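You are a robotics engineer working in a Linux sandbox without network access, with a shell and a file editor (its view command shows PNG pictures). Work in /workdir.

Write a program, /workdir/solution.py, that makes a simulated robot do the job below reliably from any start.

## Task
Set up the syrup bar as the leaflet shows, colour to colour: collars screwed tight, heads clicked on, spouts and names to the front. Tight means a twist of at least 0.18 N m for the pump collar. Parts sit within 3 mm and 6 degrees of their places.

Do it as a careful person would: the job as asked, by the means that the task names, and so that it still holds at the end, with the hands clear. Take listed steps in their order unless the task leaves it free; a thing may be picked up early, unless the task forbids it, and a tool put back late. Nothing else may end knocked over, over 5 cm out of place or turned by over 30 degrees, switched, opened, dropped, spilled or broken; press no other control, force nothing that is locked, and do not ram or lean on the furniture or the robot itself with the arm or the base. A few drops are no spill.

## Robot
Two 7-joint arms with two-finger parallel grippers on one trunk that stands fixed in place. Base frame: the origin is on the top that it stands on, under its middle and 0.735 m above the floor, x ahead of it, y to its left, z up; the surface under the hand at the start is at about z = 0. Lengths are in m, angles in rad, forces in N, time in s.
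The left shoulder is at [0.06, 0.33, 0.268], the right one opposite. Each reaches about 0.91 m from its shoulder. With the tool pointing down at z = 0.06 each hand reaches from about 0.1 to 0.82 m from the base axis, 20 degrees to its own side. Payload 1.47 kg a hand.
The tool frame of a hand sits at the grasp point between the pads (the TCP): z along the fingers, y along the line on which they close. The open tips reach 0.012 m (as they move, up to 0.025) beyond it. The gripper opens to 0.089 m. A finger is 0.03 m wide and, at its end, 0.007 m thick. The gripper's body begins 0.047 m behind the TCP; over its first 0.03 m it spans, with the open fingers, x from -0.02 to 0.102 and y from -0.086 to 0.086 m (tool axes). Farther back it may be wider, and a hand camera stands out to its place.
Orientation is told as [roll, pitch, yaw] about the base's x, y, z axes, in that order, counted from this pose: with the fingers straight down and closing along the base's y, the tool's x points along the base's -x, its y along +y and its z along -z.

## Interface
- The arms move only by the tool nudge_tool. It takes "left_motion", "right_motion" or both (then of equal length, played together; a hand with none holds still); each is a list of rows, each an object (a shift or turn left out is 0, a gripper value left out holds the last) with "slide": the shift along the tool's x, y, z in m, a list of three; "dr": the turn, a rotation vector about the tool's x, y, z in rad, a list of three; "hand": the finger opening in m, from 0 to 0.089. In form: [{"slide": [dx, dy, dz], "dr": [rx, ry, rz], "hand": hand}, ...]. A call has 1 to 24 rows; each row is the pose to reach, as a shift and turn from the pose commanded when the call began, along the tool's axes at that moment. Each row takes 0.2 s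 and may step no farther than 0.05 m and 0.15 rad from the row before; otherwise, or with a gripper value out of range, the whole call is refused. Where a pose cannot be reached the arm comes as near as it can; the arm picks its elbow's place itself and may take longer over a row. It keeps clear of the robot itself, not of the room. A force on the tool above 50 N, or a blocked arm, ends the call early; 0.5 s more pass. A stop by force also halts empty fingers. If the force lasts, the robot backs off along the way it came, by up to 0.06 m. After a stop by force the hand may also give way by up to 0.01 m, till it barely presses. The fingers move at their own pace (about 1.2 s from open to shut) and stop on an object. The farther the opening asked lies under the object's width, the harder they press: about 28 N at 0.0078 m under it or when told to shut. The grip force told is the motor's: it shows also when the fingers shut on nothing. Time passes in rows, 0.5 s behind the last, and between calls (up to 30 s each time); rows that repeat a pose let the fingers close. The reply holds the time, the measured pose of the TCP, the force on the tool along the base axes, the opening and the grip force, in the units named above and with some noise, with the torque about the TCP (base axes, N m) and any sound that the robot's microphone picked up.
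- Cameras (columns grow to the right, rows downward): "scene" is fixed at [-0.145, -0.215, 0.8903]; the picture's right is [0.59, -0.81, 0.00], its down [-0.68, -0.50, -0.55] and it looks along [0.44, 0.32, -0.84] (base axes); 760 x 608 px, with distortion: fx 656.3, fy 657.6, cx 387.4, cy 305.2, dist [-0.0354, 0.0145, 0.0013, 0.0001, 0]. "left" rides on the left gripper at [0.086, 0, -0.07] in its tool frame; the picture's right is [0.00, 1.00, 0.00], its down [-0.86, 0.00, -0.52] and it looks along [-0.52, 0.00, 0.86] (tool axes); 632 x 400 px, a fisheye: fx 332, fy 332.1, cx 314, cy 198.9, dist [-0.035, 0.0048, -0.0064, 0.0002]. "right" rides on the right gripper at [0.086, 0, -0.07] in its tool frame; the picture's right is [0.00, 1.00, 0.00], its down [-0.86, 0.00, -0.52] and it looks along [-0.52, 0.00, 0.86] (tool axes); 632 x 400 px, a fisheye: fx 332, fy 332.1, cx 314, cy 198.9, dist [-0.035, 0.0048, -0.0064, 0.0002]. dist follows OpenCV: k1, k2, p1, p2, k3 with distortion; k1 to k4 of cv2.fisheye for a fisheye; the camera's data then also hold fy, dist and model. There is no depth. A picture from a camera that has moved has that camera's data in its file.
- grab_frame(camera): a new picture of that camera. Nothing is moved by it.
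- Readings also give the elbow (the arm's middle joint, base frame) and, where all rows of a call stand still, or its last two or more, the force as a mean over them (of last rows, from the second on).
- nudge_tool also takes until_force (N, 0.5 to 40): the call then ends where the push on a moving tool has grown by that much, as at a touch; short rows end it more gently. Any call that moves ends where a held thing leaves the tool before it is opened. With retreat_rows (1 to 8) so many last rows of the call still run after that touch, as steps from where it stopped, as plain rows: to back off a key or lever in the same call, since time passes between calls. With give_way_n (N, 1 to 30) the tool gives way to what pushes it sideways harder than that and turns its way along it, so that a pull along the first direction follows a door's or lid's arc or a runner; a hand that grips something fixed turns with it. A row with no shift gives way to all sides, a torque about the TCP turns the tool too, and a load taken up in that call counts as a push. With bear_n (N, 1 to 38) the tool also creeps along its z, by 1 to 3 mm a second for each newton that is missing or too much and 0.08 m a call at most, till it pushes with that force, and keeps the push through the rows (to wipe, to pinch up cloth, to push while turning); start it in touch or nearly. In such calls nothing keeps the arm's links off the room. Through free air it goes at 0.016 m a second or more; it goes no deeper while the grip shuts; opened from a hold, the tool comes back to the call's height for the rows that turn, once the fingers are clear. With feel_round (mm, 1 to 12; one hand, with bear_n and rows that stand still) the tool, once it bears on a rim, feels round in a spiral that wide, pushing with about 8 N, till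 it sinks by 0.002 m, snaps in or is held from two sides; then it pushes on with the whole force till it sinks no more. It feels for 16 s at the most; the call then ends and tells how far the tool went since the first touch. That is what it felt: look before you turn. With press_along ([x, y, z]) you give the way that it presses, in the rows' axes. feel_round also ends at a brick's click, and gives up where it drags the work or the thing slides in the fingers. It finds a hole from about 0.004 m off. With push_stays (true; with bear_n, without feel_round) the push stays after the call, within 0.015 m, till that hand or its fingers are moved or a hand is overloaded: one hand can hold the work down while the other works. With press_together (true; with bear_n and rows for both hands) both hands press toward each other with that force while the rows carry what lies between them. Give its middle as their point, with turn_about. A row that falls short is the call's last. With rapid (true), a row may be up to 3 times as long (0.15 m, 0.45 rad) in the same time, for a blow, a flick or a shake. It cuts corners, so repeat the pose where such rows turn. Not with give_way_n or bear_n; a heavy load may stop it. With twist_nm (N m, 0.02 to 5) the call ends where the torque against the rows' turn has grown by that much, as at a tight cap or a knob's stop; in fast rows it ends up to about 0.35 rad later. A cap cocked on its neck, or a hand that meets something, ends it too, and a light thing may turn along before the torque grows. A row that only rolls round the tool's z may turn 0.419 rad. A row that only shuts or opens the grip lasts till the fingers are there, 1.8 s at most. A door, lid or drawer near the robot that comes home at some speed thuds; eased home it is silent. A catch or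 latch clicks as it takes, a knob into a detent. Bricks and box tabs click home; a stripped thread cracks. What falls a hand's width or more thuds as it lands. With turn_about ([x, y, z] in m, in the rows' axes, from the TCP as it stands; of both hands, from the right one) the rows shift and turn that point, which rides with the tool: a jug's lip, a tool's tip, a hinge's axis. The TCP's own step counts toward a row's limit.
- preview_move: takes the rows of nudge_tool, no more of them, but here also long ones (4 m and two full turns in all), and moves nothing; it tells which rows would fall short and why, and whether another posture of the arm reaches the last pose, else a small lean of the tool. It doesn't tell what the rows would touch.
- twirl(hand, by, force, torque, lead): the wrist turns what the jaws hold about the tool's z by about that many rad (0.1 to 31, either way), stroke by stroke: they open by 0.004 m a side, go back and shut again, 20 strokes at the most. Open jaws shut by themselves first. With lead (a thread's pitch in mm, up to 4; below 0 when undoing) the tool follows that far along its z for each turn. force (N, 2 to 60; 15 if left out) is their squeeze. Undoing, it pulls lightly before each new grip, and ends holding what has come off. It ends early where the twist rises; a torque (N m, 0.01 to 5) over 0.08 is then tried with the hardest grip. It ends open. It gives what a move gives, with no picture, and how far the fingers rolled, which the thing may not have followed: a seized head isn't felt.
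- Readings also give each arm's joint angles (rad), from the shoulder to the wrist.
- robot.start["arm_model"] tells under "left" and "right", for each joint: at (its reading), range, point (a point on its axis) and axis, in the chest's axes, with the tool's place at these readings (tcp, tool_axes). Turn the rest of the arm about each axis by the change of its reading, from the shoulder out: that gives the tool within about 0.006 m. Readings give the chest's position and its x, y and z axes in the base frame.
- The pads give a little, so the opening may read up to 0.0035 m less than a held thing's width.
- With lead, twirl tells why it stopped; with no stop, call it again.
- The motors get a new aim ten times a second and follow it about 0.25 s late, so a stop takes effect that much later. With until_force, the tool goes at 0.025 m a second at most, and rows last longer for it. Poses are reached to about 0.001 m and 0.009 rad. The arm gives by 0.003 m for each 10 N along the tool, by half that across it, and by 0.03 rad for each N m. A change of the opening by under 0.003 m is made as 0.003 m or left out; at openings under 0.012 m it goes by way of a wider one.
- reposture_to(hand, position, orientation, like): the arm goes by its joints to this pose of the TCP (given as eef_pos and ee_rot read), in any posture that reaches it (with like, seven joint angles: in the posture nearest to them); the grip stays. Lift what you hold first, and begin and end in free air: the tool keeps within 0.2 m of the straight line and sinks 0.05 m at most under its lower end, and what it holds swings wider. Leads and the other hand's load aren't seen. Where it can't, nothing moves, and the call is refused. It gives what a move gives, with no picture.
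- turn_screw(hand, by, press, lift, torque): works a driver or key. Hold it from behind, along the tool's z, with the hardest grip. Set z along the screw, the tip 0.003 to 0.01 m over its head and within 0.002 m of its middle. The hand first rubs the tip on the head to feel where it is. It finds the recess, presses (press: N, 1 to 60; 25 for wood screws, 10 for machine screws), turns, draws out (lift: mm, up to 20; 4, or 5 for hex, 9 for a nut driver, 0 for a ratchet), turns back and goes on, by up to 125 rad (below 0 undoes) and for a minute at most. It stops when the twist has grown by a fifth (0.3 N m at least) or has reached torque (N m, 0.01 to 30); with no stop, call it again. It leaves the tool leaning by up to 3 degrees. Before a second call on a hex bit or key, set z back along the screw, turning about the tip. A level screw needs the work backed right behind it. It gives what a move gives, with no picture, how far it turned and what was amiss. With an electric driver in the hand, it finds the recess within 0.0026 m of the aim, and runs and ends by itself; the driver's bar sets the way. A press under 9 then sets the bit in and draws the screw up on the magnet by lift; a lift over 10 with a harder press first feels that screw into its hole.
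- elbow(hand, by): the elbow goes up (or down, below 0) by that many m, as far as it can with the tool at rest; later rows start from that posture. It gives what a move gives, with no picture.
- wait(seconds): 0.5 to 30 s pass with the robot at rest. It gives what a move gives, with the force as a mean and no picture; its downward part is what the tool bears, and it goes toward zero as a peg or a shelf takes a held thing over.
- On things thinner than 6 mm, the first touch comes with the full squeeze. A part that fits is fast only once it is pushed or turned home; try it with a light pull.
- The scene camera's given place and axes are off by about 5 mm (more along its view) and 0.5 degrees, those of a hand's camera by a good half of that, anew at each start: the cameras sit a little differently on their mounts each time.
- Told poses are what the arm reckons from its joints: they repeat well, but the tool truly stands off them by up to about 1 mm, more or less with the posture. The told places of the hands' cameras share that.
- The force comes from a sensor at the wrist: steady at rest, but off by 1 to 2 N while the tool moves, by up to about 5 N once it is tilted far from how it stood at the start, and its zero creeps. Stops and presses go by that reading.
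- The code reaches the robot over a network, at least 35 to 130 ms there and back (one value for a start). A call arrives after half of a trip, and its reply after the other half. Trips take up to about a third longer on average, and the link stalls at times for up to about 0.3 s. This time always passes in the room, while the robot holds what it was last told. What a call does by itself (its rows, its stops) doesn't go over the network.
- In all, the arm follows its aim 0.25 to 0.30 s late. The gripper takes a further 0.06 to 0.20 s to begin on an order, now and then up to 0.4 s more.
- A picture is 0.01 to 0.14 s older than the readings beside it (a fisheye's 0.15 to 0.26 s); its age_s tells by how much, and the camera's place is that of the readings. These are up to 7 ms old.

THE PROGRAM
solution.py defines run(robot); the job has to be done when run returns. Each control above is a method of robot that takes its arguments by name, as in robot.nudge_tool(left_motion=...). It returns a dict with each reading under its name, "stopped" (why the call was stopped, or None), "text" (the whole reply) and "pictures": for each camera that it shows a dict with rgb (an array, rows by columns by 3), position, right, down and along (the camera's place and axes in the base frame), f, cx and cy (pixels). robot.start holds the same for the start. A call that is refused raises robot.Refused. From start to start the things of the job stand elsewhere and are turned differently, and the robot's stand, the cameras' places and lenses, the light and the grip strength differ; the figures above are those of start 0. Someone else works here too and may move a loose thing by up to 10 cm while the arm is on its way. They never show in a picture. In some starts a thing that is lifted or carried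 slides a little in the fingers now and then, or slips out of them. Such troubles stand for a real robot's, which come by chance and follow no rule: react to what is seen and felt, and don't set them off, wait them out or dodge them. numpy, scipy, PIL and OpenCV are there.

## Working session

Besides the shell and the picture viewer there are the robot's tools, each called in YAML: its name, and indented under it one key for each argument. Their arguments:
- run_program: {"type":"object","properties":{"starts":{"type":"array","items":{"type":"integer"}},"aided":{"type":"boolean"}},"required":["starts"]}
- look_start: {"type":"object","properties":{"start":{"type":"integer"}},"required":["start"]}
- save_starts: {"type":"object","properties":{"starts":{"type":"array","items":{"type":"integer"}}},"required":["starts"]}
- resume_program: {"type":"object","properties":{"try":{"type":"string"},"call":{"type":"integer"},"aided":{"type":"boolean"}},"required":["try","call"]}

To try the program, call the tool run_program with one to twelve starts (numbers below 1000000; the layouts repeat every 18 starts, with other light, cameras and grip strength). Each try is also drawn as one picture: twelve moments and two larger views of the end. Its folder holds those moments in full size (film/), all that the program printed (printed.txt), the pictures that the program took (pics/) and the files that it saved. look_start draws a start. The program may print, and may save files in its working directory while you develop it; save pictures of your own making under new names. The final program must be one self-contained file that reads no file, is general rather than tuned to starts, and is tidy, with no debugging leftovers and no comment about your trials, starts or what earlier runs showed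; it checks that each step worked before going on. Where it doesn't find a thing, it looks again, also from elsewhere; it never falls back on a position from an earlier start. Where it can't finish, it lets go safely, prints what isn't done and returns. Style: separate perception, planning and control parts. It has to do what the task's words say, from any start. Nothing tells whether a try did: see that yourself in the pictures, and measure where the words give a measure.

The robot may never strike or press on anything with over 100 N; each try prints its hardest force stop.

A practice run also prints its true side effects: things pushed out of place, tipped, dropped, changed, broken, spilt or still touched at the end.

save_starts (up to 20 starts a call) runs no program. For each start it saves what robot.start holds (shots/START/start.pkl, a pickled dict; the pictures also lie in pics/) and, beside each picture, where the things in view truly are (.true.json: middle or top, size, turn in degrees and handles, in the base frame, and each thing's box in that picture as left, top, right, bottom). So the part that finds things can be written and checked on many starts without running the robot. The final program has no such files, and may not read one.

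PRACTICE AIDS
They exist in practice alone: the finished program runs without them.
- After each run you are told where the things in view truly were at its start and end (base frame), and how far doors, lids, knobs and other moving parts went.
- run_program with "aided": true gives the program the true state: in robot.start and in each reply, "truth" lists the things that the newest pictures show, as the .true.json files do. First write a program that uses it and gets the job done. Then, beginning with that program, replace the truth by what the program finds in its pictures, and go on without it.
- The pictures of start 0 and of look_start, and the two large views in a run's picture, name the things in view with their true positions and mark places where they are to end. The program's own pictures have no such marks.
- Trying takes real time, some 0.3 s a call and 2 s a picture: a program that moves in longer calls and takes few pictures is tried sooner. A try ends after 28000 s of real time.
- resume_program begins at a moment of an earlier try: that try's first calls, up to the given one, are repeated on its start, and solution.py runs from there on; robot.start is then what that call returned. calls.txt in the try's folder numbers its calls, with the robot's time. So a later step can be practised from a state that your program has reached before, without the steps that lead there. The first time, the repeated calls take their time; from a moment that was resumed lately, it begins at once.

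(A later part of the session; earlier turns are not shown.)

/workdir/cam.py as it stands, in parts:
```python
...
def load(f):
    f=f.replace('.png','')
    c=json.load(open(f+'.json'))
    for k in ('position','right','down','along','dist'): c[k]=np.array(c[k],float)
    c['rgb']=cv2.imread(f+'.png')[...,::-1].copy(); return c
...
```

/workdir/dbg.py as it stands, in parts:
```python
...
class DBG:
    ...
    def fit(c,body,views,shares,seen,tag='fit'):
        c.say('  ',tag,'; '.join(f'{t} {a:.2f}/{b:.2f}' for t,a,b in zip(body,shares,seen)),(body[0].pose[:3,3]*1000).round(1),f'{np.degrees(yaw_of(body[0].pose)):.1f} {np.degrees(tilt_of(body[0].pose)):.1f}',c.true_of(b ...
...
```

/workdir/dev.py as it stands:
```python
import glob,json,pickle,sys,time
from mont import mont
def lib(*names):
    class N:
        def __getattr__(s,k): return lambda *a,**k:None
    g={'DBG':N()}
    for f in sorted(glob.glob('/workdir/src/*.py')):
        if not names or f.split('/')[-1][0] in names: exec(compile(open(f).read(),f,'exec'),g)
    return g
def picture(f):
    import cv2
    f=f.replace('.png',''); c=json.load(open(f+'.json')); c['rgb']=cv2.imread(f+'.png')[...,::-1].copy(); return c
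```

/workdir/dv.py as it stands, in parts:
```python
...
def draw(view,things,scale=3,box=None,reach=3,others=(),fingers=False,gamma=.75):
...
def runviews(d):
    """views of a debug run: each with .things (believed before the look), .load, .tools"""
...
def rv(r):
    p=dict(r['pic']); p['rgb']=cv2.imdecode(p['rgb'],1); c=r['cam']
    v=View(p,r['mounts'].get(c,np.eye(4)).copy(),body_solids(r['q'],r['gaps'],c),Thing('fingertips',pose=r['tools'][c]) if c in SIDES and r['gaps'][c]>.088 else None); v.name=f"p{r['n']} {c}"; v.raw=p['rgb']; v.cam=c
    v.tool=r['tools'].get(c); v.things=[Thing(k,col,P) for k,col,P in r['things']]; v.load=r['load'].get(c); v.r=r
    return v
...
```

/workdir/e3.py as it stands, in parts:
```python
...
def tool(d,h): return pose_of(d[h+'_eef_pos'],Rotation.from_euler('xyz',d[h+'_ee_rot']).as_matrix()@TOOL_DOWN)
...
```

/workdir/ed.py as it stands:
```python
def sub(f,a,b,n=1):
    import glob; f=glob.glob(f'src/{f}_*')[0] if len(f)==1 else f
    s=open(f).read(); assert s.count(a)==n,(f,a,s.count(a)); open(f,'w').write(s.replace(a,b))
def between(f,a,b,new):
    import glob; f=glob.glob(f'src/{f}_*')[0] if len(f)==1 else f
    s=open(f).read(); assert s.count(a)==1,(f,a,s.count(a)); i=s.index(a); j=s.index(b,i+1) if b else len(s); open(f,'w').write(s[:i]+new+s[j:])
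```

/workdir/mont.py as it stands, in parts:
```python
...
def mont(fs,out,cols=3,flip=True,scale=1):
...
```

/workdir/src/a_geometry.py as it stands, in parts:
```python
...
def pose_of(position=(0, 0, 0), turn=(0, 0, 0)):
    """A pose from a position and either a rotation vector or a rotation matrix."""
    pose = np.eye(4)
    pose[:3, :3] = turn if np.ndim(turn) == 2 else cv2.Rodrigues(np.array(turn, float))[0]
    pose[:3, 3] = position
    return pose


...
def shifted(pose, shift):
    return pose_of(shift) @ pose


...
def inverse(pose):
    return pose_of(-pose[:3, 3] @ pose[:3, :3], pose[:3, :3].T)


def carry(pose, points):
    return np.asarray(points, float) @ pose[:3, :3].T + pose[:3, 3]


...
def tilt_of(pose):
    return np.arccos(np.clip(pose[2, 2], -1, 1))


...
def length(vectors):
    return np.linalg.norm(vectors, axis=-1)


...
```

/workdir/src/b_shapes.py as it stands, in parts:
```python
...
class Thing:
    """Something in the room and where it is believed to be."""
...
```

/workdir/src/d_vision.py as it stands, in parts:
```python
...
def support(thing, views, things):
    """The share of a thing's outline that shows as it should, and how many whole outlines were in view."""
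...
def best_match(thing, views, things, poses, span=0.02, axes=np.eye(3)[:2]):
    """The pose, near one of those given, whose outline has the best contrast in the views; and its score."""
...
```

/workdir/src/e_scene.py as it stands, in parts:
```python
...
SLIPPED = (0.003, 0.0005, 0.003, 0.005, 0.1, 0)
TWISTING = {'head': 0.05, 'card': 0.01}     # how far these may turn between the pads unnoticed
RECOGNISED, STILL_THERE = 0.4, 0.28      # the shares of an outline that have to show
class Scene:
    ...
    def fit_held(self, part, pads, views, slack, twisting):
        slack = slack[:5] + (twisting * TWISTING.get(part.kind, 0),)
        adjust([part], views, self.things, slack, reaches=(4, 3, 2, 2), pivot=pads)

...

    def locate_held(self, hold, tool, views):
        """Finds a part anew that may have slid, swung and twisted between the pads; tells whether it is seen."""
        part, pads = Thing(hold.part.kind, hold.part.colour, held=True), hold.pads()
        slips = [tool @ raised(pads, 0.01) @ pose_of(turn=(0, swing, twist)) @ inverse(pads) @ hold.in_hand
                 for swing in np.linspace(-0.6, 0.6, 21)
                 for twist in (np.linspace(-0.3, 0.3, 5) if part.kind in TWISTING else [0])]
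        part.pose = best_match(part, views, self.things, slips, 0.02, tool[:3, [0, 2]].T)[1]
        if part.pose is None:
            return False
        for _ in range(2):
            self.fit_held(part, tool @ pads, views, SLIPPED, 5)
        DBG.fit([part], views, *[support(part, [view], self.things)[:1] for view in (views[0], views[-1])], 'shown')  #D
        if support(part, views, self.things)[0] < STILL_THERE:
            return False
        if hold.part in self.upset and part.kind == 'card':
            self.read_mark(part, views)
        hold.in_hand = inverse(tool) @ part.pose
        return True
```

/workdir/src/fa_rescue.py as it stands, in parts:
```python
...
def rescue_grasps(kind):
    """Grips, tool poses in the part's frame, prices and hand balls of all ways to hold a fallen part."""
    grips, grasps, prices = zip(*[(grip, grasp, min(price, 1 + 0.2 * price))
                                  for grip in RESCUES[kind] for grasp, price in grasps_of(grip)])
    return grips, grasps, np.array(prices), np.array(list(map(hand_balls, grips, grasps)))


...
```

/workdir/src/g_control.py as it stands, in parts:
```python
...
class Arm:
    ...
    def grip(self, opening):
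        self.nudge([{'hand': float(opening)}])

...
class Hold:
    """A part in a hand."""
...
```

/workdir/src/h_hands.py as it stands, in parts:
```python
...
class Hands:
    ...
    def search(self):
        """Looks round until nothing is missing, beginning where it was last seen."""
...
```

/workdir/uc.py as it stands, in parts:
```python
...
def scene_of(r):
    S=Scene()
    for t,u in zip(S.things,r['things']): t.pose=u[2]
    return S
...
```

```bash
cd /workdir && grep -n "feel_round\|give_way" *.py src_018/* | cut -c1-220; grep -l "feel_round" runs/*/calls.txt; cat > x.py <<'E'
from dv import *
ims=[]
for run,ns in (('023_start121',(67,69,70)),):
    R={r['n']:r for r in runviews(run)}
    for n in ns:
        v=rv(R[n]); side=[h for h in R[n]['load']][0]; k,c,ih=R[71]['load'][side]; t=Thing(k,c,R[n]['tools'][side]@ih); ims.append(draw(v,[t],4,600))
import re
L=[l for l in open('runs/023_start131/log.txt') if 'green collar' in l and ('shown' in l or 'held' in l)]; print(''.join(L[:3])); n=int(re.search(r'p(\d+)',[l for l in L if 'shown' in l][0])[1])
R={r['n']:r for r in runviews('023_start131')}
for m in (n-3,n-1,n):
    v=rv(R[m]); side=[h for h in R[m]['load']][0]; k,c,ih=R[n+1]['load'][side]; t=Thing(k,c,R[m]['tools'][side]@ih); ims.append(draw(v,[t],4,600))
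mont(ims,'v/a.png',3,False)
E
python3 x.py
```

```text
base.py:42:        if r['stopped'] or 'bear_n' in k or 'give_way_n' in k or np.linalg.norm(q-pc)>.004 or np.linalg.norm(e)>.03:
  650 p69     held green collar 0.00/0.00 [158.9 106.  224.6] -70.8 0.2  err [-0.1  0.1 -4.4] true 166.0 0 inh [ 0.4 -0.  13.7]
  668 p72     shown green collar 0.00/0.46 [274.9  84.5 352.3] -40.1 3.2  err [-6.4  5.8 -4.7] true -164.0 0 inh [ 1.   0.4 14.1]
  668 p72     held green collar 0.54/0.00 [274.9  84.5 352.3] -40.1 3.2  err [-6.4  5.8 -4.7] true -164.0 0 inh [ 1.   0.4 14.1]
```

View /workdir/v/a.png

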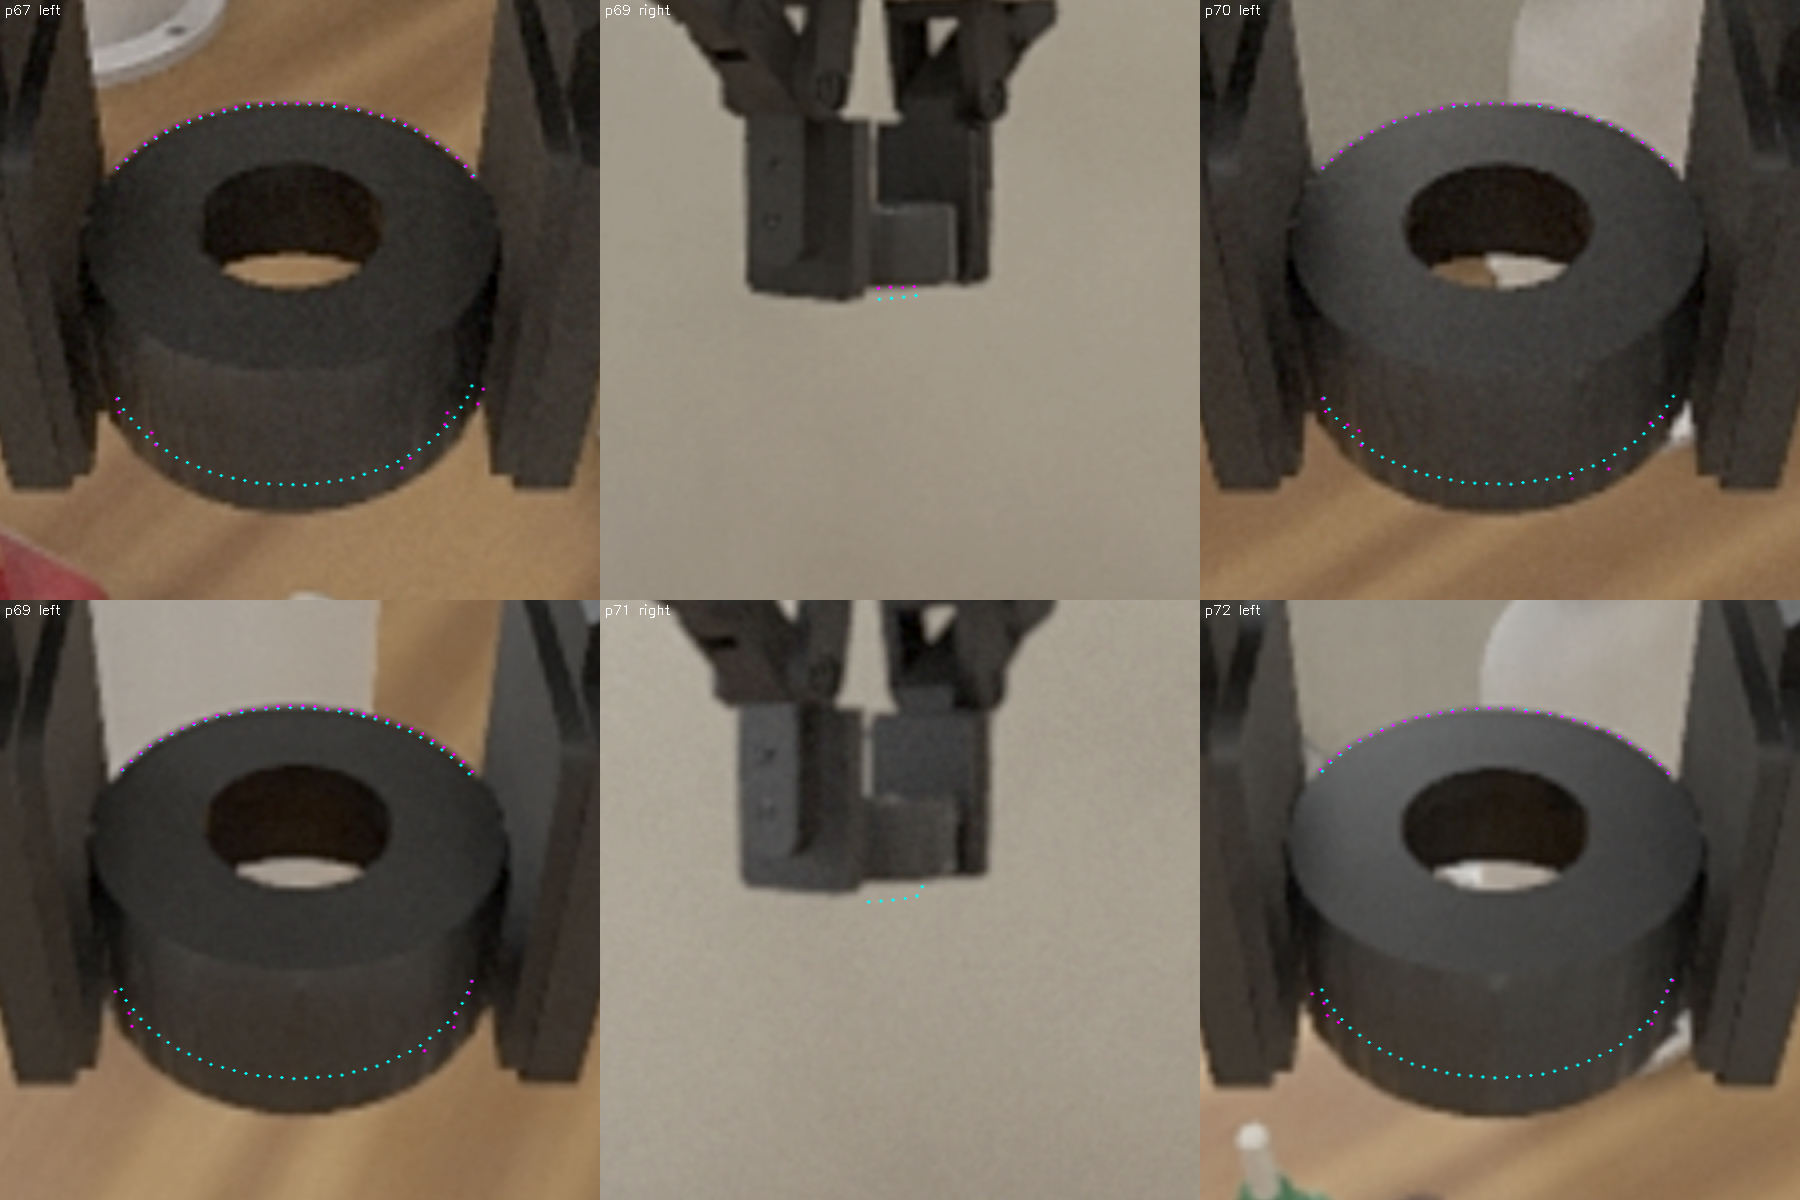

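```bash
cd /workdir && cat > sh0.py <<'E'
from dv import *
import re
out=[]
for f in sorted(glob.glob('runs/0[23]*/log.txt')):
    run=f.split('/')[1]; L=[l for l in open(f) if ' shown ' in l]
    if not L: continue
    try: R={r['n']:r for r in runviews(run)}
    except Exception: continue
    prev=-9
    for l in L:
        n=int(re.search(r'p(\d+)',l)[1])
        if n not in R or n-2 not in R: continue
        side=list(R[n]['load'])[0]; ns=[n-2,n-1,n] if prev==n-1 else [n-1,n]; prev=n
        m=re.search(r'true (\S+) (\S+) inh \[(.*)\]',l)
        if m: out.append((run,n,side,[R[k] for k in ns],float(m[1]),float(m[2]),np.array(m[3].split(),float)/1000))
pickle.dump(out,open('/tmp/shown.pkl','wb')); print(len(out))
E
python3 sh0.py; cat > sh1.py <<'E'
from uc import *
MID={'bottle':(0,0,.061),'pump':(0,0,-.032),'collar':(0,0,.009),'head':(0,-.016,.012),'card':(0,0,.023)}
ims=[];N=bad=0;EE=[]
for run,n,side,rs,yaw,tilt,inh in pickle.load(open('/tmp/shown.pkl','rb')):
    k,c,ih=rs[0]['load'][side]
    if sys.argv[1:] and k not in sys.argv[1:]: continue
    S=scene_of(rs[0]); V=[rv(r) for r in rs]; T=rs[-1]['tools'][side]; gap=rs[-1]['gaps'][side]
    grips,grasps,_,_=rescue_grasps(k); d=[np.abs((inverse(g)-ih)*[1,1,1,20]).sum()+(abs(gr.width-gap)>.003) for gr,g in zip(grips,grasps)]; grip=grips[np.argmin(d)]
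    ih=shifted(ih,-carry(ih,grip.pinch)*[0,1,0]); e0=(carry(ih,MID[k])-inh)*1000
    if length(e0)>(8 if k=='card' and run>'027' and run<'028' else 45): continue
    h=Hold(S.parts[k][c],grip,ih); ok=S.locate_held(h,T,V); e=(carry(h.in_hand,MID[k])-inh)*1000; t=Thing(k,c,T@h.in_hand,True); dt=np.degrees(tilt_of(t.pose))-tilt; N+=1; EE.append(length(e))
    if not ok or length(e)>2.5 or abs(dt)>4:
        bad+=1; print(run,n,k,ok,'before',e0.round(1),'after',e.round(1),'tilt %.0f'%dt,np.round([support(t,[v],S.things)[0] for v in V],2)); ims+=[draw(v,[t],2,400) for v in (V[0],V[-1])]
print(N,bad,np.median(EE)); ims and mont(ims[:24],'v/a.png',6,False,.8)
E
time python3 sh1.py
```

```text
199
023_start121 70 collar True before [-0.2 -0.1  3.5] after [-4.9  0.   2.8] tilt 4 [0.22 0.48]
023_start121 78 collar True before [-5.1  0.2  3.4] after [-8.5  0.3  5.7] tilt -3 [0.01 0.48]
023_start131 72 collar True before [-0.6 -0.4  4. ] after [-8.6 -0.3  4.8] tilt 3 [0.   0.45]
023_start131 87 collar True before [-8.5 -0.4 13.2] after [-11.4  -0.4   8.1] tilt 10 [0.07 0.36]
023_start131 92 collar True before [-11.7   0.5   7.7] after [-12.2   0.4   7.2] tilt -2 [0.   0.36]
023_start131 97 collar True before [-11.9  -0.2   7. ] after [-10.1  -0.4   5.2] tilt 4 [0.   0.45]
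027_start12 186 collar True before [-1.6 -0.3  0.4] after [-0.8 -0.3 -2.2] tilt 6 [0.55 0.53]
027_start13 296 card True before [ 0.9 -0.1 -4. ] after [-0.8  0.7  0.9] tilt 43 [0.77 0.9 ]
027_start13 300 card True before [ 1.  -0.2 -3.6] after [-0.3 -0.3 -0.3] tilt 84 [0.9  0.88]
027_start15 184 collar True before [-1.2  0.3 -0. ] after [-0.6  0.   2.9] tilt -0 [0.45 0.45 0.44]
027_start15 186 collar True before [ 0.5 -0.1  2.6] after [-1.3 -0.1  2.9] tilt -37 [0.44 0.75]
027_start15 189 collar True before [-2.  -0.1  1.9] after [-9.5 -0.2 14.6] tilt -55 [0.35 0.29]
027_start15 190 collar False before [-2.  -0.1  1.9] after [-2.  -0.1  1.9] tilt -63 [0.14 0.1  0.24]
027_start15 270 card True before [-1.4  0.6  0.7] after [-0.4  0.5  0.1] tilt -106 [0.89 0.92]
027_start15 317 card True before [ 0.5  0.1 -0.5] after [ 0.1  0.1 -0.8] tilt 89 [0.98 0.83]
027_start15 324 card True before [-0.1  0.8 -0.5] after [ 0.1  1.2 -0.4] tilt 90 [0.98 0.79]
027_start3 237 card True before [0.2 0.3 0.4] after [ 0.3 -0.   0.2] tilt 54 [0.91 0.96]
027_start3 241 card True before [ 0.2 -0.4 -0.1] after [ 0.3 -0.9 -0.6] tilt 86 [0.93 0.93]
027_start3 245 card True before [ 1.   0.2 -1.6] after [-0.3  0.1 -0.6] tilt 36 [0.96 0.94]
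027_start3 246 card True before [ 1.   0.2 -1.6] after [-0.6 -0.5 -0.3] tilt 36 [0.84 0.94 0.98]
027_start6 273 card True before [ 0.  -0.8  0.3] after [ 0.2 -0.4  0.3] tilt -105 [0.87 0.92]
027_start6 275 card True before [-0.7 -0.5 -0.1] after [ 0.   0.5 -0. ] tilt -120 [0.91 0.91]
027_start8 64 pump True before [ 1.4 -0.3 -1.5] after [-0.7 -0.3  8.7] tilt -13 [0.26 0.38]
027_start8 65 pump True before [ 1.4 -0.3 -1.5] after [-0.6 -0.3  5.4] tilt -8 [0.32 0.42 0.55]
027_start8 148 card True before [-0.1  0.3 -4. ] after [ 0.5  0.3 -1. ] tilt -101 [0.91 0.71]
027_start8 152 card True before [-0.5 -0.5 -0.2] after [ 0.2 -0.8 -1.1] tilt -65 [0.94 0.96]
027_start9 185 collar True before [-1.1 -1.  -1.1] after [-1.7 -1.1 -0.2] tilt 19 [0.13 0.36]
027_start9 375 card True before [ 0.  -0.6  0.6] after [ 0.3 -0.3  0.5] tilt -119 [0.95 0.96]
027_start9 377 card True before [-0.6 -0.8 -6.8] after [ 0.1 -2.5 -0. ] tilt -1 [0.34 0.72]
187 29 0.943733554605387
real	1m6.154s
user	1m5.140s
sys	0m0.330s
```

```bash
cd /workdir && cat > x.py <<'E'
from ed import *
between('e',"    def locate_held(","        if hold.part in self.upset and",'''    def locate_held(self, hold, tool, views):
        """Finds a part anew that may have slid, swung and twisted between the pads; tells whether it is seen."""
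        part, pads = Thing(hold.part.kind, hold.part.colour, held=True), tool @ hold.pads()
        twists = np.linspace(-1, 1, 5) if part.kind in TWISTING else [0]
        best = STILL_THERE, None
        for slid, spans in ((0, (0.008,)), (0.01, (0.02, 0.008))):
            part.pose = shifted(tool @ hold.in_hand, slid * tool[:3, 2])
            for span in spans:
                slips = [pads @ pose_of(turn=(0, 30 * span * swing, 15 * span * twist)) @ inverse(pads) @ part.pose
                         for swing in np.linspace(-1, 1, int(1000 * span) + 1) for twist in twists]
                match = best_match(part, views, self.things, slips, span, tool[:3, [0, 2]].T)[1]
                part.pose = part.pose if match is None else match
            for _ in range(2):
                self.fit_held(part, pads, views, SLIPPED, 5)
            best = max(best, (support(part, views, self.things)[0], part.pose), key=lambda each: each[0])
        part.pose = best[1]
        if part.pose is None:
            return False
        DBG.fit([part], views, *[support(part, [view], self.things)[:1] for view in (views[0], views[-1])], 'shown')  #D
''')
sub('sh1.py',"h=Hold(S.parts[k][c],grip,ih);","h=Hold(S.parts[k][c],grip,ih); run>'027' and S.upset.add(h.part);")
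E
python3 x.py; time python3 sh1.py
```

```text
027_start12 186 collar True before [-1.6 -0.3  0.4] after [-0.7 -0.3 -2.2] tilt 6 [0.55 0.53]
027_start12 187 collar True before [-1.6 -0.3  0.4] after [-1.2  0.2 -1.7] tilt 5 [0.55 0.6  0.49]
027_start13 298 card True before [-2.3 -0.1  0.7] after [-0.7 -0.3 -0.9] tilt -79 [0.93 0.93]
027_start15 186 collar True before [ 0.5 -0.1  2.6] after [-1.3 -0.3  3.3] tilt -34 [0.43 0.71]
027_start15 189 collar True before [-2.  -0.1  1.9] after [-15.8  -0.1  19.9] tilt -53 [0.36 0.27]
027_start15 190 collar False before [-2.  -0.1  1.9] after [-2.  -0.1  1.9] tilt -63 [0.14 0.1  0.24]
027_start15 270 card True before [-1.4  0.6  0.7] after [-0.4  0.5  0.1] tilt -106 [0.89 0.92]
027_start8 148 card True before [-0.1  0.3 -4. ] after [ 0.6  0.3 -1.1] tilt -101 [0.91 0.71]
187 8 0.9090444530151317
real	1m52.537s
user	1m52.341s
sys	0m0.244s
```

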